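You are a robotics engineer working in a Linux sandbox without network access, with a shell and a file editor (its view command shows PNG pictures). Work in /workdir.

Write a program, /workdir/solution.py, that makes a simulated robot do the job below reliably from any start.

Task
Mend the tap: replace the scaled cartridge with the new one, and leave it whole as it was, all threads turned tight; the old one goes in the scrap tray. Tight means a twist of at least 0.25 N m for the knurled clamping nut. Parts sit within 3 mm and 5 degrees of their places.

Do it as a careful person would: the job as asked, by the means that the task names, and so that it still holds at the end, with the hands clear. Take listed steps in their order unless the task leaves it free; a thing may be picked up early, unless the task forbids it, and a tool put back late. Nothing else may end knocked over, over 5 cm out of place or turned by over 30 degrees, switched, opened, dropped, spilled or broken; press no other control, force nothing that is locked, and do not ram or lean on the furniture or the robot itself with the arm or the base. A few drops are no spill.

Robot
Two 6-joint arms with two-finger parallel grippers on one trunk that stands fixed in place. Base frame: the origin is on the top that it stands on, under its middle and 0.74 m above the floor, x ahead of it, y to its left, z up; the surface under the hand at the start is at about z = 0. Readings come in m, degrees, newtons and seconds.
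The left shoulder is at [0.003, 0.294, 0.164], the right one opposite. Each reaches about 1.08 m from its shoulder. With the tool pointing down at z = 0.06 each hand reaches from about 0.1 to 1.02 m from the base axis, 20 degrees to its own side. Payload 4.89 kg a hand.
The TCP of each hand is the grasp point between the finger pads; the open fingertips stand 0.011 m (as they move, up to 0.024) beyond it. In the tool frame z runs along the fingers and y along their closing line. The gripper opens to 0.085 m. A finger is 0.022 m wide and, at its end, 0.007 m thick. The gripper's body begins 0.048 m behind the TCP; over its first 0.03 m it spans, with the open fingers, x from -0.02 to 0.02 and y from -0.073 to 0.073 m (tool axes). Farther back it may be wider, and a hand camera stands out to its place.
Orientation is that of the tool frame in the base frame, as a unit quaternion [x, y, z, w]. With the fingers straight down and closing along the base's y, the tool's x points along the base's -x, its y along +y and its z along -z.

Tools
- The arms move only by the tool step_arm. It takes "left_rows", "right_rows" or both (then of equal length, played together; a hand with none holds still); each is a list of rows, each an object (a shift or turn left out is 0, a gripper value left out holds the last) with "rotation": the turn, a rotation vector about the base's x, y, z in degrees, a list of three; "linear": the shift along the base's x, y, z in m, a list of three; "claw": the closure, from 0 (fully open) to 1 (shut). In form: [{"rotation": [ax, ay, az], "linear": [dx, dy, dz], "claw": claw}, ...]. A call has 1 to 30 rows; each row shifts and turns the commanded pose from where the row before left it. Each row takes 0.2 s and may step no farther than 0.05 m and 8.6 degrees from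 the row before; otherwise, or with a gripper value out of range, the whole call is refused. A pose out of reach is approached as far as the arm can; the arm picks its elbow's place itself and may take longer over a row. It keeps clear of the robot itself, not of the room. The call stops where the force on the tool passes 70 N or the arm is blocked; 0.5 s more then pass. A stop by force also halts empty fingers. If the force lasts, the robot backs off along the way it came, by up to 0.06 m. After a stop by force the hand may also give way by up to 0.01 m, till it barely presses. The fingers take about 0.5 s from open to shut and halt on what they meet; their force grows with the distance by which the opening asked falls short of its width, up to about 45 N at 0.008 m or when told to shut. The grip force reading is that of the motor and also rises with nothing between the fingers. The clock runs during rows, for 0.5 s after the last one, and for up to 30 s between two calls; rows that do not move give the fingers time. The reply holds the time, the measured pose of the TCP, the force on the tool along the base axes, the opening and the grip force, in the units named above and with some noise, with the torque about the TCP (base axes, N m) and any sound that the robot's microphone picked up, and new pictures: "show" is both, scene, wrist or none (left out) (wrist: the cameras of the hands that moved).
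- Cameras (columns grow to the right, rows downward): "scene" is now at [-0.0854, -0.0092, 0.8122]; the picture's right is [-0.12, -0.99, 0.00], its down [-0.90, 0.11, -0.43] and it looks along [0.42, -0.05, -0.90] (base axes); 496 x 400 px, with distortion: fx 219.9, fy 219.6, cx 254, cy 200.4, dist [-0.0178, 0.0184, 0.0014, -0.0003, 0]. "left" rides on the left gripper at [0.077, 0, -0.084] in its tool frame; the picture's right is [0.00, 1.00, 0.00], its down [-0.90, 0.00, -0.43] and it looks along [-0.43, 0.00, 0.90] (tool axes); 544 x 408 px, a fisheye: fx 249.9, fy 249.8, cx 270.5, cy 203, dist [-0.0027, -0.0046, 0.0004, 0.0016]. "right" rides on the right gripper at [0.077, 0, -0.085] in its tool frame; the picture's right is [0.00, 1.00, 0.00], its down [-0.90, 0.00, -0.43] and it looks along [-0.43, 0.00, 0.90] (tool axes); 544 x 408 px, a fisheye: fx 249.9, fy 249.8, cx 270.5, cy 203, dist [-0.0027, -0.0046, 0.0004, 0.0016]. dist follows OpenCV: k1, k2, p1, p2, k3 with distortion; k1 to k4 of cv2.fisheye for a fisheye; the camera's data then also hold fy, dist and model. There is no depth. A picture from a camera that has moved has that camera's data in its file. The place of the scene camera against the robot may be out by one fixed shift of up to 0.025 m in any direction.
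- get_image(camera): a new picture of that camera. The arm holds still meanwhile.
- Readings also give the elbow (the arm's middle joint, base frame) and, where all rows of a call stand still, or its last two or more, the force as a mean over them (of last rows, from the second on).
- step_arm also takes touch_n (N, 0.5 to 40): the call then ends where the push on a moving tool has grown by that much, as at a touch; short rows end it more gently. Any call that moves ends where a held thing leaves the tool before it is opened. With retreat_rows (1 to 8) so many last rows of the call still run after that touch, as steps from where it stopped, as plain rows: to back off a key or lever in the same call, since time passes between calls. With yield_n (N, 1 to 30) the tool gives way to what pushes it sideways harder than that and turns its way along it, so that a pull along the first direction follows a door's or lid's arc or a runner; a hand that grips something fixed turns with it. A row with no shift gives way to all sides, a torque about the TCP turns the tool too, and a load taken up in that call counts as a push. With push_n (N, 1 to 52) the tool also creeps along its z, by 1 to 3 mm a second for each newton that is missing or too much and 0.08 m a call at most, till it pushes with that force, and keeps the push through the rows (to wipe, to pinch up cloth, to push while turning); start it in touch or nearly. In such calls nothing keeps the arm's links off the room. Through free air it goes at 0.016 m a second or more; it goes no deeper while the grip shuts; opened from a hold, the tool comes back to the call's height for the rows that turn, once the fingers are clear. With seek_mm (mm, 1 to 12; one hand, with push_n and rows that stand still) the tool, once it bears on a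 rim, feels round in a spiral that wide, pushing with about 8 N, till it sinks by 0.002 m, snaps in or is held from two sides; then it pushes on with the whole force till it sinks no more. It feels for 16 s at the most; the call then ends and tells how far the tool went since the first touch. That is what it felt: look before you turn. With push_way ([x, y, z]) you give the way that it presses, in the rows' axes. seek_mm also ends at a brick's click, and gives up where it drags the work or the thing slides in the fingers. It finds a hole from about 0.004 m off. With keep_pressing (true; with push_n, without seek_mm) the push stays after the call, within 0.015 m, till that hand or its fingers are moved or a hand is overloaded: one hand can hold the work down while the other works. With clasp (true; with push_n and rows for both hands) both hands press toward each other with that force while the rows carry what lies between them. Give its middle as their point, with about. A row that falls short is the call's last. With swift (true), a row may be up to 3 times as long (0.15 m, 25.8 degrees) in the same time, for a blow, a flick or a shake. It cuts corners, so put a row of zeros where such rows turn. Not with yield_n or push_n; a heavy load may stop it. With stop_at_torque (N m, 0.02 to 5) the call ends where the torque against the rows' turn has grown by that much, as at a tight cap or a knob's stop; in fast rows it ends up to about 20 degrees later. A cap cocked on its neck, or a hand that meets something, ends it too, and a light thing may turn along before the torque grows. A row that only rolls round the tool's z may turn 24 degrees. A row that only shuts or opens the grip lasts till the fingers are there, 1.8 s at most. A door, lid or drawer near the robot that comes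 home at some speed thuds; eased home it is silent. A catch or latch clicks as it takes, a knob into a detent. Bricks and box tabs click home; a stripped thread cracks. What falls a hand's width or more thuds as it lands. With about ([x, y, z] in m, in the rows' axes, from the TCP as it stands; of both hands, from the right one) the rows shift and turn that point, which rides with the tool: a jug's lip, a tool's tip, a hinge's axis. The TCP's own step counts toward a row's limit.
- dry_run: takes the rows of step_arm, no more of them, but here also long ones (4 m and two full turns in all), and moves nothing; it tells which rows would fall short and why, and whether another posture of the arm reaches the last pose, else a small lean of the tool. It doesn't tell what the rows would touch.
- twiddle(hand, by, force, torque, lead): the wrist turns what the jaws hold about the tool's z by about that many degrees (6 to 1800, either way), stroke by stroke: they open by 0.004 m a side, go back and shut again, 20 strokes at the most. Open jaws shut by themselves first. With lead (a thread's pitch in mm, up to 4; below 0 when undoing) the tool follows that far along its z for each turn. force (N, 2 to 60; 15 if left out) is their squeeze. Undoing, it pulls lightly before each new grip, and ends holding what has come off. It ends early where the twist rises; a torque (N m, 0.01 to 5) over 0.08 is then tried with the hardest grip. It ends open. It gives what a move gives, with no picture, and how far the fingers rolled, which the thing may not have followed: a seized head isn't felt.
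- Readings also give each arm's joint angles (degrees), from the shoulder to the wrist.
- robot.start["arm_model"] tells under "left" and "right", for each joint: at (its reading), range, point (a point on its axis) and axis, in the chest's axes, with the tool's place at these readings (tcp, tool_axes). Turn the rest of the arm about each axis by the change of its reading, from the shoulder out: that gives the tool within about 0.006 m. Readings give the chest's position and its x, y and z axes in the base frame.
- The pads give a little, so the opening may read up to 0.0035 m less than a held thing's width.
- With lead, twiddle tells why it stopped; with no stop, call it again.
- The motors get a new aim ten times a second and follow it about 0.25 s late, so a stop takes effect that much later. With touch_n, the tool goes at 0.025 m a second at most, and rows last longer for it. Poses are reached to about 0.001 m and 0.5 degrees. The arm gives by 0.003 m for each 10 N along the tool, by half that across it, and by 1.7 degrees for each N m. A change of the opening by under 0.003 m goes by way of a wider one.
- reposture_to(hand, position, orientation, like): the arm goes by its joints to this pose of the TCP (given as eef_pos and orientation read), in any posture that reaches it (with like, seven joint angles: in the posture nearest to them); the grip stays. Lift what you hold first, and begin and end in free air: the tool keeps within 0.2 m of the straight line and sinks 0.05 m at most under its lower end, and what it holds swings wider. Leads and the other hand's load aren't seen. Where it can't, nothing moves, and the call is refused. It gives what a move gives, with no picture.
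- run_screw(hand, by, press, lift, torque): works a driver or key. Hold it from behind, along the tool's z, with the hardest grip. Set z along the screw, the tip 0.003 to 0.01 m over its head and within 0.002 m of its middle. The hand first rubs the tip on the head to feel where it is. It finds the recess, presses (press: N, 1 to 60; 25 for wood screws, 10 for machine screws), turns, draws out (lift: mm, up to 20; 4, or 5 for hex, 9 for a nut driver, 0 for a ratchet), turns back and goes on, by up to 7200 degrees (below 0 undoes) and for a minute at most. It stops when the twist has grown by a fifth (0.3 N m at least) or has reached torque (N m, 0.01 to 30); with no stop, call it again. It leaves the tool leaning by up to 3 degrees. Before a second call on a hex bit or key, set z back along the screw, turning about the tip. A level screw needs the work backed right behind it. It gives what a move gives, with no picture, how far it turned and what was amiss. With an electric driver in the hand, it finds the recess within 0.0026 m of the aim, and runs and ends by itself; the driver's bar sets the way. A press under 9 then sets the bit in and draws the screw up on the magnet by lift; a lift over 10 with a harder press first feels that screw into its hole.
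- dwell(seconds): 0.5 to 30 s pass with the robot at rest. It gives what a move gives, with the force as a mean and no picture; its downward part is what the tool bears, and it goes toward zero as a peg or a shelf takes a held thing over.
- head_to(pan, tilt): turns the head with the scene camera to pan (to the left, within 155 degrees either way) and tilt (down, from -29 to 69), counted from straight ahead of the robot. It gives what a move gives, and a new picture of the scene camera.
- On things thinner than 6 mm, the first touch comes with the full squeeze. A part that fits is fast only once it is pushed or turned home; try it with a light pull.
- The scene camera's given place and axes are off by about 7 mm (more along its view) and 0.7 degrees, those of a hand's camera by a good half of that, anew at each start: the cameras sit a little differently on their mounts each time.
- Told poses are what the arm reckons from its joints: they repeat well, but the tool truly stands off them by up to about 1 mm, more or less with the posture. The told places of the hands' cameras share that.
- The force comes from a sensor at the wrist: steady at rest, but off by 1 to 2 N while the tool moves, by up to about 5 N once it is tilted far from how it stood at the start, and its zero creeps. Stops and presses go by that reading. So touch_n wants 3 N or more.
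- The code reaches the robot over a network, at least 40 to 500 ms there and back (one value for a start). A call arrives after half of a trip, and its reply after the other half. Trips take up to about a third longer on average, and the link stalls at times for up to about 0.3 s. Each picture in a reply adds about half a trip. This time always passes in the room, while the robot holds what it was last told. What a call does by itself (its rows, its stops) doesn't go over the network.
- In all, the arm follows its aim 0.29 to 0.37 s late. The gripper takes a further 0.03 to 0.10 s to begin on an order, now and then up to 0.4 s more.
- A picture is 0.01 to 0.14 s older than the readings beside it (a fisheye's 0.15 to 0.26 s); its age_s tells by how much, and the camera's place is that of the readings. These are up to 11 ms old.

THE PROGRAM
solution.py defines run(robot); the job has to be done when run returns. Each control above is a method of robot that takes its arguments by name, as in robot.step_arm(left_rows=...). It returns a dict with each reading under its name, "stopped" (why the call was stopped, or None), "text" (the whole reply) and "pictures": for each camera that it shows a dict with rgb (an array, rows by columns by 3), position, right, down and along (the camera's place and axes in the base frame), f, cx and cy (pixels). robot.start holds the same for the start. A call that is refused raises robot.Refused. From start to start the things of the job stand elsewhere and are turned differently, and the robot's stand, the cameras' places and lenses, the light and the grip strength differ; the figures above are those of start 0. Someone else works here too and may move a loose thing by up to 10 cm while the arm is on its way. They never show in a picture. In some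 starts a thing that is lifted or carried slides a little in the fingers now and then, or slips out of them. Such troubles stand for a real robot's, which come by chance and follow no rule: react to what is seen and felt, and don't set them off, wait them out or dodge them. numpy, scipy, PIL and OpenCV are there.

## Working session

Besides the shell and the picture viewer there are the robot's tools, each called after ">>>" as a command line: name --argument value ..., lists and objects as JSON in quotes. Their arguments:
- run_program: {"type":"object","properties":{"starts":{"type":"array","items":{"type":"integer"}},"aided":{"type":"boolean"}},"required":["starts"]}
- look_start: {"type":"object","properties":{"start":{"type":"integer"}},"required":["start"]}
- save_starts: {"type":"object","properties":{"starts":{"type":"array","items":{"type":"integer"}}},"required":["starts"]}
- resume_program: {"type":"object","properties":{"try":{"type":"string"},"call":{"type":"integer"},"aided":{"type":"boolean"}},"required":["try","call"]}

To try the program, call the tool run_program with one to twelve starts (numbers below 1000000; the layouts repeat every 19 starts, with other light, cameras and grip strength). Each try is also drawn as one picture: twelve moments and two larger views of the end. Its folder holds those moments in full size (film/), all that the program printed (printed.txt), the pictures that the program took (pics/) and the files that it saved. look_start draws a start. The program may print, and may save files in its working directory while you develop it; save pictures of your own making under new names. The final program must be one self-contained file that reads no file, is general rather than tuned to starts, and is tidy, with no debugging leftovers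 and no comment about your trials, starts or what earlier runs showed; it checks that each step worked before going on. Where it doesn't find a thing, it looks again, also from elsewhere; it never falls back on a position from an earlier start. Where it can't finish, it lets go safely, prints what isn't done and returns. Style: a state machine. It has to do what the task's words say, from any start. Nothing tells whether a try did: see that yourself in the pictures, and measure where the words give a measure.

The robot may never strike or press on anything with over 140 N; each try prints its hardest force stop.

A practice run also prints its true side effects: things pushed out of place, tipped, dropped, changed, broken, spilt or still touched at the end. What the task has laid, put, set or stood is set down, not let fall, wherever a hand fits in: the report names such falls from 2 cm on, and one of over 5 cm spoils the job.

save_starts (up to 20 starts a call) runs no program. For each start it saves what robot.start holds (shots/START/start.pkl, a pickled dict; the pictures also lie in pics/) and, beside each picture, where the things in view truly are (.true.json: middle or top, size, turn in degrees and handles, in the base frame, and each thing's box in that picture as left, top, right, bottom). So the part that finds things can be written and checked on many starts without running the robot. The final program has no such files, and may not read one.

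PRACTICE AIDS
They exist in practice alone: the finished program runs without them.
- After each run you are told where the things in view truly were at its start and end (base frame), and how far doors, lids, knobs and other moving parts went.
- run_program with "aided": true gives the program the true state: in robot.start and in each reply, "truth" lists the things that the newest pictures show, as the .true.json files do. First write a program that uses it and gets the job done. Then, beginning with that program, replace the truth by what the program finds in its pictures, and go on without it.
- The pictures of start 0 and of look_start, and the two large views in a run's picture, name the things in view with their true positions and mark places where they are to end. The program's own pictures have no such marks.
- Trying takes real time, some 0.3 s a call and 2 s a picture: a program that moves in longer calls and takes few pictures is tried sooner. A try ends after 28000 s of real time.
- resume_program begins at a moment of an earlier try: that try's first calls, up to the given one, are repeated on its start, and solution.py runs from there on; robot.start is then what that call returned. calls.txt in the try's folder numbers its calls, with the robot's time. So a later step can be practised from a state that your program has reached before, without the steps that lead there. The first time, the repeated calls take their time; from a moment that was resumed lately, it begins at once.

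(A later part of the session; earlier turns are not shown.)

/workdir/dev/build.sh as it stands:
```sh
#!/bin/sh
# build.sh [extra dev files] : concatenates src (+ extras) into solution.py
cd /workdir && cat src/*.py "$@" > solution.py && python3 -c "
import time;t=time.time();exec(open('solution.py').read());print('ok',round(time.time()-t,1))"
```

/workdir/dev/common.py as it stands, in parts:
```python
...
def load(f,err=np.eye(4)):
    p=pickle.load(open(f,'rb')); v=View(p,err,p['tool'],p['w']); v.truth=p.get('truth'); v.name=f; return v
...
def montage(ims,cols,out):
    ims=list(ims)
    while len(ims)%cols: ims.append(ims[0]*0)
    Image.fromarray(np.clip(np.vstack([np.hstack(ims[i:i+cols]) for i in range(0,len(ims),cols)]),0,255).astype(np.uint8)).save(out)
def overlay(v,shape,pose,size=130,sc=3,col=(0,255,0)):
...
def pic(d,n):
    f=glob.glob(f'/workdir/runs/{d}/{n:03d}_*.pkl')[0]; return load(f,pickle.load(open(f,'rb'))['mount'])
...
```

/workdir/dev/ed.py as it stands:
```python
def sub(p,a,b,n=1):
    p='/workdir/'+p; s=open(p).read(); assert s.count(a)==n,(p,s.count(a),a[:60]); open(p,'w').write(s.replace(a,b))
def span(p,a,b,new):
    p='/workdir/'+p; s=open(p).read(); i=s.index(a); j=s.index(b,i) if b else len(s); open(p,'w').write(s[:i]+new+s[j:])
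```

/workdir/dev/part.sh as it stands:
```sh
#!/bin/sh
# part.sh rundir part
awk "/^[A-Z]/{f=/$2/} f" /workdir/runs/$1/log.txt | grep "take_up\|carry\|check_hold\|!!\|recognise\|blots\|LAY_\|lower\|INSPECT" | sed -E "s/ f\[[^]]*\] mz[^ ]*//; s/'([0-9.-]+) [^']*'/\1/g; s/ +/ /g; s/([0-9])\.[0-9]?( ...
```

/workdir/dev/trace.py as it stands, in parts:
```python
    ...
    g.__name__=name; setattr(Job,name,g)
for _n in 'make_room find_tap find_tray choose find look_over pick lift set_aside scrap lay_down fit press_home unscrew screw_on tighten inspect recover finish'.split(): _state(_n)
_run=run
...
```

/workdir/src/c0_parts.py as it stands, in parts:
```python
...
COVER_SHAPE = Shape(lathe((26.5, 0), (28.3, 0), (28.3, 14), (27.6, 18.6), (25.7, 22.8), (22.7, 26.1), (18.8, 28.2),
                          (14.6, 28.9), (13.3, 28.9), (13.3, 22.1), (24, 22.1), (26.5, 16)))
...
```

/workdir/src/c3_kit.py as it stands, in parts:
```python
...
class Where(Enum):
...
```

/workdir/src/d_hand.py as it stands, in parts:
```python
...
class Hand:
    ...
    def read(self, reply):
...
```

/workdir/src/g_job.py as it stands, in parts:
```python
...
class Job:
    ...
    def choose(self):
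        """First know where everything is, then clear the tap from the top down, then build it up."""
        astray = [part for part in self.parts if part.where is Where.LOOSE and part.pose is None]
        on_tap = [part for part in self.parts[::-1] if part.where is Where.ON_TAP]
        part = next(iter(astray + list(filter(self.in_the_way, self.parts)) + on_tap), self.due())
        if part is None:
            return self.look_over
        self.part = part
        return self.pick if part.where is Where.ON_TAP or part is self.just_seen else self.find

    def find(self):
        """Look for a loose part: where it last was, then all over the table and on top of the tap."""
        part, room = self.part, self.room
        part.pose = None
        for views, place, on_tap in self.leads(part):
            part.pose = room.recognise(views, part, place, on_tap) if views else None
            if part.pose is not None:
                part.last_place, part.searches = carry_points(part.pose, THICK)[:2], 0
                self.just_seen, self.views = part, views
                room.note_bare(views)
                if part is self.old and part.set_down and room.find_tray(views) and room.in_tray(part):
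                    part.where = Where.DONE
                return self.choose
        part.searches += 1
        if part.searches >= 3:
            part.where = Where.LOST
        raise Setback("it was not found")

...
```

```bash
cd /workdir && python3 - <<'EOF'
exec(open('dev/ed.py').read())
sub('src/g_job.py','''        on_tap = [part for part in self.parts[::-1] if part.where is Where.ON_TAP]
''','''        astray.sort(key=lambda part: part.searches)
        on_tap = [part for part in self.parts[::-1] if part.where is Where.ON_TAP]
''')
sub('src/g_job.py','''        part.searches += 1
''','''        # It may lie where another part is thought to be, so the others are looked at again first.
        for other in self.parts:
            if other.where is Where.LOOSE:
                other.pose = None
        part.searches += 1
''')
EOF
awk '/^[A-Z]/{f=/lever/} f' runs/026_start4/log.txt | sed -n '/^FIT/,$p' | cut -c1-190 | head -24;  dev/part.sh 026_start9 lever 200 | tail -14; dev/part.sh 026_start11 clamping 200 | tail -20 | head -14
```

```text
FIT lever t777.2 p[ 169.3 -118.    55.3] r-59 s0 f[-0.5 -1.2 -0.9] mz-0.04 w19.5  cpu58
    settle None t784.1 p[ 321.  -100.6  182. ] r-32 s0 f[-0.4 -1.4 -1.2] mz-0.02 w19.5 
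    check_hold True pic97 [36.9  0.  33.2] ['0.36 [ 283.8 -100.1  149.1] y-0.1 l0.6', '0.39 [ 285.6 -100.2  148.9] y-0.1 l4.4'] true [-0.  -0.5 10.9] tilt 4
    feel True t788.9 p[ 321.2 -100.3  143.6] r-32 s1 f[ 1.4 -1.4 -5.8] mz0.03 w19.5 heard: snap stopped in row 12
    lower None proud 0.3 at [ -0.5  -0.3 110.8] y-0.3 l0.3
PRESS_HOME lever t788.9 p[ 321.2 -100.3  143.6] r-32 s1 f[ 1.4 -1.4 -5.8] mz0.03 w19.5 heard: snap stopped in row 12 cpu58
    bear None t790.4 p[ 321.3 -100.1  142. ] r-32 s1 f[ 2.  -1.5  0.2] mz-0.01 w19.5 
    bear None t791.9 p[ 321.7 -100.2  141.1] r-32 s1 f[ 2.8 -0.9 -0.4] mz0.0 w19.5 
    bear None t793.4 p[ 321.7 -100.2  141.2] r-32 s1 f[ 1.5 -0.9 -4.7] mz0.0 w19.5 
    bear None t794.8 p[ 321.7 -100.2  141.1] r-32 s1 f[-0.8 -3.2  5.8] mz-0.01 w19.5 
    bear None t796.3 p[ 321.7 -100.2  141.2] r-32 s1 f[-0.1 -2.2  3.9] mz-0.01 w19.5 
    let_go t796.3 p[ 321.7 -100.2  141.2] r-32 s1 f[-0.1 -2.2  3.9] mz-0.01 w19.5 
INSPECT lever t800.1 p[ 321.  -100.4  190.4] r-32 s0 f[-0.8 -1.3  0.2] mz-0.04 w35.3  cpu58
  !! Setback('it does not sit fast') t811.5 p[ 329.2 -121.   189.8] r126 s0 f[-0.5 -1.8  0.1] mz-0.01 w84.8 
    seen pic100 ['0.47 [ 285.3 -100.3  110.2] y0.5 l2.2']
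RECOVER lever t811.5 p[ 329.2 -121.   189.8] r126 s0 f[-0.5 -1.8  0.1] mz-0.01 w84.8  cpu58
PICK lever t813.7 p[ 328.9 -121.2  219.8] r126 s0 f[-0.7 -1.7  0.5] mz-0.04 w84.8  cpu58
    feel False t822.9 p[321.1 -99.8 140.5] r-32 s0 f[-0.4 -1.2  0.3] mz-0.02 w36.0 
    close_on True t825.0 p[321.1 -99.9 140.5] r-32 s0 f[-0.5 -1.7  0.7] mz0.01 w19.5 
    take_up [36.8  0.  30.2] pt[37.  0. 28.] w20+16 rel0
    note_hold pic102 0.39 [ 2.  -0.  -1.2] true [-1.8 -0.2 12.5] tilt 4
    seen pic102 ['0.46 [ 285.8 -100.1  110.2] y0.6 l0.0']
LIFT lever t826.1 p[321.1 -99.9 140.5] r-32 s0 f[-0.4 -1.7  0.5] mz0.0 w19.5  cpu59
    feel False t827.8 p[320.8 -99.8 150.5] r-32 s0 f[-0.1 -1.7 -1.2] mz-0.03 w19.5 
 recognise pics[28, 29, 30] [ 99 -23 0 ] y2 l0 [0.40, 0.40] true ([0.136, -0.023, 0.02], -88.0, 0)
 blots [(100, -24), (270, -184), (50, 325), (135, -359), (755, -259)]
 recognise pics[96, 97, 98] [ 99 -23 0 ] y2 l0 [0.39, 0.39] true ([0.136, -0.023, 0.02], -88.0, 0)
 take_up [-37 0 29] pt[37 0 28] w20+16 rel0
 check_hold False pic101 [-43 0 32] [0.38, 0.51] true [-0 0 9] tilt 0
 !! Setback('it has shifted in the fingers') t887 p[321 -99 181] r148 s0 w19 
 carry [ 445 -235 0] y-75 l0 t895 p[ 456 -273 51] r100 s5 w19 
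 check_hold True pic102 [-43 0 32] [0.43, 0.47] true [ 0 0 10] tilt 5
 blots [(450, -244), (295, -184), (515, -79), (135, -339), (350, -124)]
 recognise pics[103, 104, 105] [ 447 -241 0 ] y-74 l0 [0.47, 0.47] true ([0.457, -0.277, 0.02], -165.0, 0)
 take_up [36 0 30] pt[37 0 28] w20+16 rel0
 check_hold True pic108 [36 0 30] [0.48, 0.48] true [-0 -0 10] tilt 0
 lower None proud -0 at [ 0 -0 110] y0 l0.2
INSPECT lever t955 p[ 322 -100 189] r-32 s0 w35 cpu112
 carry [205 265 0] y165 l0 t207 p[204 265 36] r98 s0 w48 
 check_hold True pic30 [ 0 -0 27] [0.58, 0.59] true [ 0 -0 18] tilt 0
 blots [(205, 265), (235, 550), (340, 550), (135, 550), (390, 550)]
 recognise pics[31, 32, 33] [204 265 0 ] y1 l0 [0.59, 0.58] true ([0.205, 0.266, 0.009], -60.0, 0)
 blots [(205, 265), (240, 550), (135, 550), (395, 550), (280, -19)]
 recognise pics[60, 61, 62] [205 265 0 ] y-9 l0 [0.39, 0.58] true ([0.205, 0.266, 0.009], -60.0, 0)
 take_up [ 0 0 22] pt[ 0 0 13] w49+16 rel0
 check_hold True pic65 [ 0 -0 30] [0.57, 0.58] true [-0 0 21] tilt 0
 !! Setback('it has shifted in the fingers') t397 p[234 -49 174] r150 s0 w48 
 carry [ 395 -345 0] y90 l0 t404 p[ 395 -345 45] r101 s0 w48 
 check_hold True pic66 [ 0 -0 30] [0.57, 0.57] true [-0 -0 21] tilt 0
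 blots [(395, -344), (250, -144), (255, -99), (695, -269), (505, -149)]
 recognise pics[67, 68, 69] [ 395 -344 0 ] y-7 l0 [0.57, 0.58] true ([0.396, -0.345, 0.009], -158.0, 0)
 take_up [-0 0 23 ] pt[ 0 0 13] w49+16 rel0
```

```bash
cd /workdir && sed -i "s/scrap lay_down fit/scrap lay_down push fit/" dev/trace.py && cat > dev/quiet.py <<'EOF'
_print=print
def print(*a,**k):
    if 'file' in k: return _print(*a,**k)
    t=' '.join(map(str,a))
    if 'is in its place.' not in t: _print(t.replace('Setback with the ','')[:150])
EOF
dev/build.sh dev/trace.py dev/quiet.py
```

```text
ok 1.3
```

>>> run_program --starts '[2012,2013,2014,2015,2016,2017,2018,2019,2020,2021,2022,2023]'

```text
start 2012: the program ran to its end; ended at 615 s after 432 calls; force stops 0; side effects: none; picture: runs/027_start2012/film.png
truly, at the start (base frame, m): new cartridge middle [0.104, 0.088, 0.035], turned -52.0 degrees; chrome tap cover middle [0.235, 0.0, 0.094], turned -90.0 degrees; spare tap lever middle [0.272, 0.0, 0.13], turned -90.0 degrees; scrap tray top [0.264, 0.318, 0.004], turned -95.0 degrees; tap leaflet middle [0.534, 0.135, 0.133], turned -79.0 degrees; scrap tray middle [0.264, 0.318, 0.014], turned -95.0 degrees
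truly, at the end (base frame, m): new cartridge middle [0.235, 0.0, 0.093], turned -90.0 degrees; chrome tap cover middle [0.235, 0.0, 0.094], turned -12.0 degrees; spare tap lever middle [0.272, 0.0, 0.13], turned -90.0 degrees; scaled cartridge middle [0.265, 0.315, 0.039], turned -30.0 degrees; scrap tray top [0.264, 0.319, 0.004], turned -95.0 degrees; scrap tray middle [0.264, 0.319, 0.014], turned -95.0 degrees
The tap is mended.

start 2013: the program ran to its end; ended at 555 s after 436 calls; force stops 0; side effects: none; picture: runs/027_start2013/film.png
truly, at the start (base frame, m): new cartridge middle [0.149, -0.091, 0.035], turned -54.0 degrees; chrome tap cover middle [0.285, -0.05, 0.094], turned -90.0 degrees; spare tap lever middle [0.322, -0.05, 0.13], turned -90.0 degrees; scrap tray top [0.239, 0.2, 0.004], turned 7.0 degrees; tap leaflet middle [0.602, 0.224, 0.133], turned -106.0 degrees; scrap tray middle [0.239, 0.2, 0.014], turned 7.0 degrees
truly, at the end (base frame, m): new cartridge middle [0.285, -0.05, 0.093], turned 90.0 degrees; chrome tap cover middle [0.285, -0.05, 0.094], turned 3.0 degrees; spare tap lever middle [0.322, -0.05, 0.13], turned -90.0 degrees; scaled cartridge middle [0.24, 0.195, 0.039], turned -30.0 degrees; scrap tray top [0.239, 0.2, 0.004], turned 7.0 degrees; scrap tray middle [0.239, 0.2, 0.014], turned 7.0 degrees
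The tap is mended.

start 2014: the program ran to its end; ended at 524 s after 435 calls; force stops 0; side effects: none; picture: runs/027_start2014/film.png
truly, at the start (base frame, m): new cartridge middle [0.151, -0.012, 0.035], turned -72.0 degrees; chrome tap cover middle [0.285, -0.1, 0.094], turned -90.0 degrees; spare tap lever middle [0.322, -0.1, 0.13], turned -90.0 degrees; scrap tray top [0.389, 0.093, 0.004], turned -80.0 degrees; tap leaflet middle [0.6, 0.203, 0.133], turned -88.0 degrees; scrap tray middle [0.389, 0.093, 0.014], turned -80.0 degrees
truly, at the end (base frame, m): new cartridge middle [0.285, -0.1, 0.093], turned 90.0 degrees; chrome tap cover middle [0.285, -0.1, 0.094], turned -18.0 degrees; spare tap lever middle [0.322, -0.1, 0.13], turned -90.0 degrees; scaled cartridge middle [0.385, 0.091, 0.039], turned -45.0 degrees; scrap tray top [0.389, 0.093, 0.004], turned -80.0 degrees; scrap tray middle [0.389, 0.093, 0.014], turned -80.0 degrees; tap leaflet middle [0.6, 0.203, 0.133], turned -88.0 degrees
The tap is mended.

start 2015: the program ran to its end; ended at 539 s after 440 calls; force stops 0; side effects: none; picture: runs/027_start2015/film.png
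truly, at the start (base frame, m): new cartridge middle [0.38, -0.181, 0.035], turned -72.0 degrees; chrome tap cover middle [0.285, -0.1, 0.094], turned -90.0 degrees; spare tap lever middle [0.322, -0.1, 0.13], turned -90.0 degrees; scrap tray top [0.31, 0.197, 0.004], turned -97.0 degrees; tap leaflet middle [0.597, 0.043, 0.133], turned -106.0 degrees; scrap tray middle [0.31, 0.197, 0.014], turned -97.0 degrees
truly, at the end (base frame, m): new cartridge middle [0.285, -0.1, 0.093], turned 90.0 degrees; chrome tap cover middle [0.285, -0.1, 0.094], turned -6.0 degrees; spare tap lever middle [0.322, -0.1, 0.13], turned -90.0 degrees; scaled cartridge middle [0.31, 0.19, 0.039], turned -30.0 degrees; scrap tray top [0.311, 0.197, 0.004], turned -97.0 degrees; scrap tray middle [0.311, 0.197, 0.014], turned -97.0 degrees
The tap is mended.

start 2016: the program ran to its end; ended at 669 s after 440 calls; force stops 0; side effects: none; picture: runs/027_start2016/film.png
truly, at the start (base frame, m): new cartridge middle [0.228, 0.158, 0.035], turned 179.0 degrees; chrome tap cover middle [0.285, -0.05, 0.094], turned -90.0 degrees; spare tap lever middle [0.322, -0.05, 0.13], turned -90.0 degrees; scrap tray top [0.375, 0.155, 0.004], turned -111.0 degrees; tap leaflet middle [0.588, 0.197, 0.133], turned -87.0 degrees; scrap tray middle [0.375, 0.155, 0.014], turned -111.0 degrees
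truly, at the end (base frame, m): new cartridge middle [0.285, -0.05, 0.093], turned -91.0 degrees; chrome tap cover middle [0.285, -0.05, 0.094], turned -6.0 degrees; spare tap lever middle [0.322, -0.05, 0.13], turned -90.0 degrees; scaled cartridge middle [0.376, 0.15, 0.039], turned -46.0 degrees; scrap tray top [0.375, 0.155, 0.004], turned -111.0 degrees; tap leaflet middle [0.588, 0.197, 0.133], turned -87.0 degrees; scrap tray middle [0.375, 0.155, 0.014], turned -111.0 degrees
The tap is mended.

start 2017: the program ran to its end; ended at 580 s after 432 calls; force stops 0; side effects: none; picture: runs/027_start2017/film.png
truly, at the start (base frame, m): new cartridge middle [0.137, -0.031, 0.035], turned 113.0 degrees; chrome tap cover middle [0.285, -0.1, 0.094], turned -90.0 degrees; spare tap lever middle [0.322, -0.1, 0.13], turned -90.0 degrees; scrap tray top [0.36, 0.187, 0.004], turned -124.0 degrees; tap leaflet middle [0.634, 0.043, 0.133], turned -93.0 degrees; scrap tray middle [0.36, 0.187, 0.014], turned -124.0 degrees
truly, at the end (base frame, m): new cartridge middle [0.285, -0.1, 0.093], turned 90.0 degrees; chrome tap cover middle [0.285, -0.1, 0.094], turned -22.0 degrees; spare tap lever middle [0.322, -0.1, 0.13], turned -90.0 degrees; scaled cartridge middle [0.36, 0.18, 0.039], turned -30.0 degrees; scrap tray top [0.36, 0.187, 0.004], turned -124.0 degrees; scrap tray middle [0.36, 0.187, 0.014], turned -124.0 degrees; tap leaflet middle [0.634, 0.043, 0.133], turned -93.0 degrees
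The tap is mended.

start 2018: the program ran to its end; ended at 634 s after 444 calls; force stops 0; side effects: none; picture: runs/027_start2018/film.png
truly, at the start (base frame, m): new cartridge middle [0.381, 0.04, 0.035], turned 148.0 degrees; chrome tap cover middle [0.285, -0.1, 0.094], turned -90.0 degrees; spare tap lever middle [0.322, -0.1, 0.13], turned -90.0 degrees; scrap tray top [0.214, 0.182, 0.004], turned -106.0 degrees; tap leaflet middle [0.619, 0.149, 0.133], turned -82.0 degrees
truly, at the end (base frame, m): new cartridge middle [0.285, -0.1, 0.093], turned -90.0 degrees; chrome tap cover middle [0.285, -0.1, 0.094], turned -13.0 degrees; spare tap lever middle [0.322, -0.1, 0.13], turned -90.0 degrees; scaled cartridge middle [0.215, 0.174, 0.039], turned -30.0 degrees; scrap tray top [0.214, 0.182, 0.004], turned -106.0 degrees; scrap tray middle [0.214, 0.182, 0.014], turned -106.0 degrees
The tap is mended.

start 2019: the program ran to its end; ended at 653 s after 517 calls; force stops 0; side effects: none; picture: runs/027_start2019/film.png
truly, at the start (base frame, m): new cartridge middle [0.343, 0.006, 0.035], turned -42.0 degrees; chrome tap cover middle [0.235, -0.1, 0.094], turned -90.0 degrees; spare tap lever middle [0.272, -0.1, 0.13], turned -90.0 degrees; scrap tray top [0.226, 0.182, 0.004], turned -66.0 degrees; tap leaflet middle [0.548, 0.152, 0.133], turned -89.0 degrees; scrap tray middle [0.226, 0.182, 0.014], turned -66.0 degrees
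truly, at the end (base frame, m): new cartridge middle [0.235, -0.1, 0.093], turned 90.0 degrees; chrome tap cover middle [0.235, -0.1, 0.094], turned 15.0 degrees; spare tap lever middle [0.272, -0.1, 0.13], turned -90.0 degrees; scaled cartridge middle [0.225, 0.175, 0.039], turned -30.0 degrees; scrap tray top [0.226, 0.182, 0.004], turned -66.0 degrees; scrap tray middle [0.226, 0.182, 0.014], turned -66.0 degrees; tap leaflet middle [0.548, 0.152, 0.133], turned -89.0 degrees
clamping nut (pick): it is no longer where it was seen
lever (fit): it has left the fingers
The tap is mended.

start 2020: the program ran to its end; ended at 925 s after 669 calls; force stops 0; side effects: none; picture: runs/027_start2020/film.png
truly, at the start (base frame, m): new cartridge middle [0.138, 0.028, 0.035], turned -73.0 degrees; chrome tap cover middle [0.285, -0.1, 0.094], turned -90.0 degrees; spare tap lever middle [0.322, -0.1, 0.13], turned -90.0 degrees; scrap tray top [0.232, 0.233, 0.004], turned -94.0 degrees; tap leaflet middle [0.583, 0.032, 0.133], turned -87.0 degrees
truly, at the end (base frame, m): new cartridge middle [0.285, -0.1, 0.093], turned -90.0 degrees; chrome tap cover middle [0.285, -0.1, 0.094], turned 81.0 degrees; spare tap lever middle [0.322, -0.1, 0.13], turned -90.0 degrees; scaled cartridge middle [0.234, 0.23, 0.039], turned -30.0 degrees; scrap tray top [0.232, 0.233, 0.004], turned -94.0 degrees; scrap tray middle [0.232, 0.233, 0.014], turned -94.0 degrees
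cover (set_aside): it has left the fingers
cover (set_aside): it has left the fingers
cover (set_aside): it has left the fingers
The tap is mended.

start 2021: the program ran to its end; ended at 541 s after 434 calls; force stops 0; side effects: none; picture: runs/027_start2021/film.png
truly, at the start (base frame, m): new cartridge middle [0.25, 0.028, 0.035], turned 131.0 degrees; chrome tap cover middle [0.285, -0.1, 0.094], turned -90.0 degrees; spare tap lever middle [0.322, -0.1, 0.13], turned -90.0 degrees; scrap tray top [0.381, 0.221, 0.004], turned -86.0 degrees; tap leaflet middle [0.626, 0.247, 0.133], turned -108.0 degrees; scrap tray middle [0.381, 0.221, 0.014], turned -86.0 degrees
truly, at the end (base frame, m): new cartridge middle [0.284, -0.1, 0.093], turned -90.0 degrees; chrome tap cover middle [0.285, -0.1, 0.094], turned -3.0 degrees; spare tap lever middle [0.322, -0.1, 0.13], turned -90.0 degrees; scaled cartridge middle [0.38, 0.215, 0.039], turned -30.0 degrees; scrap tray top [0.381, 0.221, 0.004], turned -86.0 degrees; scrap tray middle [0.381, 0.221, 0.014], turned -86.0 degrees; tap leaflet middle [0.626, 0.247, 0.133], turned -108.0 degrees
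The tap is mended.

start 2022: the program ran to its end; ended at 763 s after 518 calls; force stops 0; side effects: none; picture: runs/027_start2022/film.png
truly, at the start (base frame, m): new cartridge middle [0.172, -0.057, 0.035], turned -116.0 degrees; chrome tap cover middle [0.285, -0.1, 0.094], turned -90.0 degrees; spare tap lever middle [0.322, -0.1, 0.13], turned -90.0 degrees; scrap tray top [0.233, 0.115, 0.004], turned -27.0 degrees; tap leaflet middle [0.591, 0.166, 0.133], turned -83.0 degrees
truly, at the end (base frame, m): new cartridge middle [0.285, -0.1, 0.093], turned -90.0 degrees; chrome tap cover middle [0.285, -0.1, 0.094], turned -2.0 degrees; spare tap lever middle [0.322, -0.1, 0.13], turned -90.0 degrees; scaled cartridge middle [0.235, 0.11, 0.039], turned -30.0 degrees; scrap tray top [0.233, 0.115, 0.004], turned -27.0 degrees; scrap tray middle [0.233, 0.115, 0.014], turned -27.0 degrees
clamping nut (pick): the fingers did not shut on it
lever (fit): it has left the fingers
The tap is mended.

start 2023: the program ran to its end; ended at 592 s after 487 calls; force stops 0; side effects: none; picture: runs/027_start2023/film.png
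truly, at the start (base frame, m): new cartridge middle [0.209, 0.061, 0.035], turned 177.0 degrees; chrome tap cover middle [0.285, -0.1, 0.094], turned -90.0 degrees; spare tap lever middle [0.322, -0.1, 0.13], turned -90.0 degrees; scrap tray top [0.369, 0.223, 0.004], turned -96.0 degrees; tap leaflet middle [0.591, 0.129, 0.133], turned -90.0 degrees; scrap tray middle [0.369, 0.223, 0.014], turned -96.0 degrees
truly, at the end (base frame, m): new cartridge middle [0.285, -0.1, 0.093], turned -90.0 degrees; chrome tap cover middle [0.285, -0.1, 0.094], turned 61.0 degrees; spare tap lever middle [0.322, -0.1, 0.13], turned -90.0 degrees; scaled cartridge middle [0.371, 0.219, 0.039], turned -30.0 degrees; scrap tray top [0.369, 0.223, 0.004], turned -96.0 degrees; scrap tray middle [0.369, 0.223, 0.014], turned -96.0 degrees; tap leaflet middle [0.591, 0.129, 0.133], turned -90.0 degrees
lever (set_aside): it has left the fingers
clamping nut (pick): the fingers did not shut on it
The tap is mended.
```

```bash
cd /workdir; awk '/^[A-Z]/{f=/cover/} f' runs/027_start2020/log.txt | grep -v "blots\|^FIND\|^RECOV\|seen\|find_tray\|bear\|settle" | sed -E "s/ f\[[^]]*\] mz[^ ]*//; s/'([0-9.-]+) [^']*'/\1/g; s/ +/ /g; s/([0-9])\.[0-9]?([] ])/\1\2/g" | cut -c1-150 | head -64; for s in 2022 2023; do grep -B6 -A8 "did not shut" runs/027_start$s/log.txt | sed -E "s/ f\[[^]]*\] mz[^ ]*//; s/ +/ /g" | cut -c1-150; done
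```

```text
PICK cover t116 p[ 399 -333 114] r128 s0 w85 cpu9
 feel False t126 p[285 -99 101] r130 s0 w72 
 close_on True t128 p[ 285 -100 101] r131 s0 w56 
 take_up [-0 0 21] pt[ 0 0 13] w56+16 rel0
 note_hold pic23 0.36 [-0 -0 -0] None
LIFT cover t129 p[ 285 -100 101] r131 s0 w56 cpu10
 feel False t131 p[ 285 -100 111] r131 s0 w56 heard: pop
SET_ASIDE cover t133 p[285 -99 175] r130 s0 w56 cpu10
 !! Setback('it has left the fingers') t137 p[ 512 -255 95] r104 s0 w46 stopped in row 14
 recognise pics[29, 30, 31] [413 -47 28] y-3 l180 [0.37, 0.38] true None
 recognise pics[63, 64, 65] [413 -47 28] y-19 l180 [0.38, 0.38] true None
PICK cover t498 p[379 -10 115] r-85 s0 w85 cpu25
 feel False t509 p[410 -41 31] r-129 s45 w73 
 close_on True t511 p[411 -41 32] r-129 s45 w56 
 take_up [-2 0 6] pt[0 0 3] w56+16 rel135
 note_hold pic67 0.28 [ 0 -0 0] None
LIFT cover t512 p[411 -41 32] r-129 s45 w56 cpu25
 feel False t514 p[411 -41 41] r-129 s45 w56 
SET_ASIDE cover t515 p[410 -41 56] r-129 s45 w56 cpu25
 !! Setback('it has left the fingers') t524 p[ 483 -509 87] r-94 s45 w50 heard: thud stopped in row 30
 recognise pics[73, 74, 75] [ 533 -466 28] y-8 l180 [0.39, 0.23] true None
PICK cover t564 p[ 594 -477 114] r-162 s0 w85 cpu31
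 feel False t575 p[ 527 -464 32] r-162 s45 w72 
 close_on True t577 p[ 527 -464 32] r-162 s45 w56 
 take_up [2 0 7] pt[0 0 3] w56+16 rel135
 note_hold pic77 0.49 [ 0 0 -0] None
LIFT cover t578 p[ 527 -464 32] r-162 s45 w56 cpu32
 feel False t580 p[ 526 -464 41] r-162 s45 w56 
SET_ASIDE cover t581 p[ 527 -465 57] r-162 s45 w56 cpu32
 carry [383 66 28] y120 l90 t596 p[385 64 49] r97 s45 w56 
 check_hold True pic78 [2 0 7] [0.39, 0.40] None
 feel False t600 p[385 64 39] r97 s45 w56 
 feel True t601 p[385 64 38] r97 s45 w56 stopped in row 4 
 let_go t601 p[385 64 38] r97 s45 w56 stopped in row 4 
 recognise pics[82, 83, 84] [370 117 28] y-7 l180 [0.40, 0.39] true None
PICK cover t627 p[395 86 114] r85 s0 w85 cpu36
 feel False t637 p[364 121 32] r75 s45 w72 
 close_on True t640 p[364 121 32] r75 s45 w56 
 take_up [2 0 7] pt[0 0 3] w56+16 rel135
 note_hold pic86 0.45 [-0 0 -0] None
LIFT cover t641 p[364 121 32] r75 s45 w56 cpu36
 feel False t642 p[366 121 42] r75 s45 w56 
SET_ASIDE cover t644 p[365 121 58 ] r75 s45 w56 cpu36
 carry [165 70 28] y-75 l90 t655 p[167 74 50] r-156 s45 w56 
 check_hold True pic87 [0 0 5] [0.42, 0.46] None
 feel False t658 p[167 74 36] r-157 s45 w56 
 feel True t660 p[167 74 34] r-157 s45 w56 stopped in row 5 
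 let_go t660 p[167 74 34] r-157 s45 w56 stopped in row 5 
 recognise pics[91, 92, 93] [180 21 28] y-19 l180 [0.37, 0.36] true None
PICK cover t685 p[202 59 114] r-162 s0 w85 cpu40
 feel False t696 p[178 26 32] r-151 s45 w72 
 close_on True t698 p[178 26 32] r-151 s45 w56 
 take_up [-1 0 7] pt[0 0 3] w56+16 rel135
 note_hold pic95 0.27 [ 1 -0 0] None
LIFT cover t699 p[178 26 32] r-151 s45 w56 cpu41
 feel False t701 p[178 26 42] r-151 s45 w56 
SET_ASIDE cover t702 p[178 26 57] r-151 s45 w56 cpu41
 carry [374 64 28] y-75 l90 t707 p[375 60 48] r-104 s45 w56 
 check_hold True pic96 [-8 -0 14] [0.33, 0.29] None
 feel False t710 p[375 60 49] r-104 s45 w56 
 feel True t713 p[375 60 34] r-104 s45 w56 stopped in row 13
 let_go t713 p[375 60 34] r-104 s45 w56 stopped in row 13
 recognise pics[97, 98, 99] [374 64 28] y122 l89 [0.30, 0.30] true None
PICK cover t728 p[399 40 114] r85 s0 w85 cpu44
FIND clamping nut t377.8 p[ 329.8 -121.3 190.4] r127 s0 w85.2 cpu18
 blots [(635, -169), (535, -54), (595, -59), (680, -54), (620, -474)]
 recognise pics[50, 51, 52] [ 635.8 -170. 0. ] y12.9 l0.0 ['0.43 [285.6 -99.4 57.9] y-0.4 l0.6', '0.58 [ 635.8 -170. 0. ] y12.9 l0.0'] true None
PICK clamping nut t394.5 p[ 673.3 -137.6 115.3] r-152 s0 w85.2 cpu19
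 feel False t403.3 p[ 636. -170.3 23. ] r-148 s0 w65.3 
 close_on False t405.5 p[ 635.9 -170.4 22.7] r-148 s0 w40.0 
 !! Setback('the fingers did not shut on it') t407.1 p[ 635.9 -170.3 22.7] r-148 s0 w65.3 
 seen pic53 ['0.58 [ 636. -170.1 0. ] y-120.5 l0.0']
RECOVER clamping nut t407.1 p[ 635.9 -170.3 22.7] r-148 s0 w65.3 cpu19
FIND clamping nut t411.1 p[ 636.2 -170.1 220. ] r-148 s0 w65.3 cpu19
 blots [(635, -229), (530, -44), (685, -34), (335, 80), (775, -344)]
 recognise pics[57, 58, 59] [ 634.9 -228.1 0. ] y2.3 l0.0 ['0.58 [ 636. -170.1 0. ] y-120.5 l0.0', '0.57 [ 634.9 -228.1 0. ] y2.3 l0.0'] true None
PICK clamping nut t436.2 p[ 621.4 -181.6 114.5] r-85 s0 w85.2 cpu20
 feel False t444.8 p[ 635. -227.8 23. ] r-78 s0 w65.3 
 close_on True t447.0 p[ 634.9 -227.8 23. ] r-78 s0 w49.2 
FIND clamping nut t334.7 p[ 330.3 -120.8 190. ] r126 s0 w85.0 cpu19
 blots [(100, 150), (300, 275), (60, -9), (140, 440), (365, 270)]
 recognise pics[54, 55, 56] [100.1 150.8 0. ] y-5.7 l0.0 ['0.44 [ 286.2 -100. 57.8] y0.9 l0.7', '0.57 [100.1 150.8 0. ] y-5.7 l0.0'] true None
PICK clamping nut t345.6 p[ 66.8 187.5 115.1] r-124 s0 w85.0 cpu20
 feel False t352.6 p[100.2 150.9 22.6] r-123 s0 w65.1 
 close_on False t354.5 p[100.1 150.9 22.5] r-123 s0 w40.2 
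 !! Setback('the fingers did not shut on it') t355.9 p[100.1 150.9 22.4] r-123 s0 w64.7 
 seen pic57 ['0.60 [ 99.8 150.8 0. ] y-44.1 l0.0']
RECOVER clamping nut t355.9 p[100.1 150.9 22.4] r-123 s0 w64.7 cpu20
FIND clamping nut t359.6 p[ 99.4 150.5 220.1] r-123 s0 w64.7 cpu20
 blots [(110, 235), (280, -44), (455, 480), (140, 440), (355, 185)]
 recognise pics[61, 62, 63] [111.3 236.8 0. ] y-3.4 l0.0 ['0.60 [ 99.8 150.8 0. ] y-44.1 l0.0', '0.58 [111.3 236.8 0. ] y-3.4 l0.0'] true None
PICK clamping nut t378.6 p[ 59.9 239.6 114.5] r-84 s0 w84.6 cpu21
 feel False t385.2 p[110.8 236.1 22.8] r-77 s0 w64.7 
 close_on True t388.0 p[110.7 236.1 22.8] r-77 s0 w49.1 
```

```bash
cd /workdir && awk '/^[A-Z]/{f=/cover/} f' runs/027_start2020/log.txt | grep -v "blots\|^FIND\|^RECOV\|seen\|find_tray\|bear\|settle" | sed -E "s/ f\[[^]]*\] mz[^ ]*//; s/'([0-9.-]+) [^']*'/\1/g; s/ +/ /g; s/([0-9])\.[0-9]?([] ])/\1\2/g" | cut -c1-150 | sed -n '65,80p'; grep -h -A3 "carry.* l90" runs/02[2-7]_*/log.txt >/dev/null; for f in runs/02[2-7]_*/log.txt; do awk -v f=$f '/^[A-Z]/{p=$2} /carry.* l90/{c=1} c&&/recognise/{match($0,/ l[0-9.]+/); print f,p,substr($0,RSTART,RLENGTH); c=0}' $f; done; cd dev; cat > t35.py <<'EOF'
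from common import *
d='027_start2020'; ims=[]
for n in (67,77,78,86,87,95,96):
    f=glob.glob(f'/workdir/runs/{d}/{n:03d}_*.pkl')[0]; p=pickle.load(open(f,'rb')); v=pic(d,n)
    ims.append(overlay(v,COVER_SHAPE,p['tool']@p['held'],190,2))
montage(ims,4,'/workdir/v2.png')
EOF
python3 t35.py
```

```text
 feel False t738 p[368 87 38] r38 s44 w72 
 close_on True t740 p[368 87 38] r38 s44 w56 
 take_up [10 0 23] pt[ 0 0 14] w56+16 rel45
 note_hold pic101 0.32 [ 5 0 -1] None
LIFT cover t741 p[368 87 38] r38 s44 w56 cpu44
 feel False t742 p[368 87 48] r38 s44 w56 
SET_ASIDE cover t744 p[368 87 63] r38 s44 w56 cpu44
 !! Setback('it has left the fingers') t754 p[ 397 -533 42] r-49 s45 w46 stopped in row 6 
 recognise pics[107, 108, 109] [ 419 -564 0 ] y11 l0 [0.30, 0.51] true None
PICK cover t794 p[ 468 -544 115] r-126 s0 w85 cpu47
 feel False t802 p[ 419 -563 21] r-127 s0 w72 
 close_on True t804 p[ 419 -563 21] r-127 s0 w56 
 take_up [-0 0 21] pt[ 0 0 13] w56+16 rel0
 note_hold pic111 0.51 [-0 -0 0] None
LIFT cover t805 p[ 419 -563 21] r-127 s0 w56 cpu48
 feel False t807 p[ 419 -563 31] r-127 s0 w56 
runs/022_start115/log.txt cover  l89.9
runs/023_start103/log.txt clamping  l89.6
runs/023_start108/log.txt clamping  l89.9
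runs/023_start110/log.txt cover  l89.6
runs/024_start104/log.txt lever  l88.9
runs/024_start106/log.txt lever  l90.0
runs/024_start111/log.txt clamping  l180.0
runs/024_start111/log.txt clamping  l89.9
runs/024_start116/log.txt lever  l92.1
runs/024_start117/log.txt scaled  l89.8
runs/024_start117/log.txt lever  l92.5
runs/027_start2020/log.txt cover  l180.0
runs/027_start2020/log.txt cover  l180.0
runs/027_start2020/log.txt cover  l89.5
```

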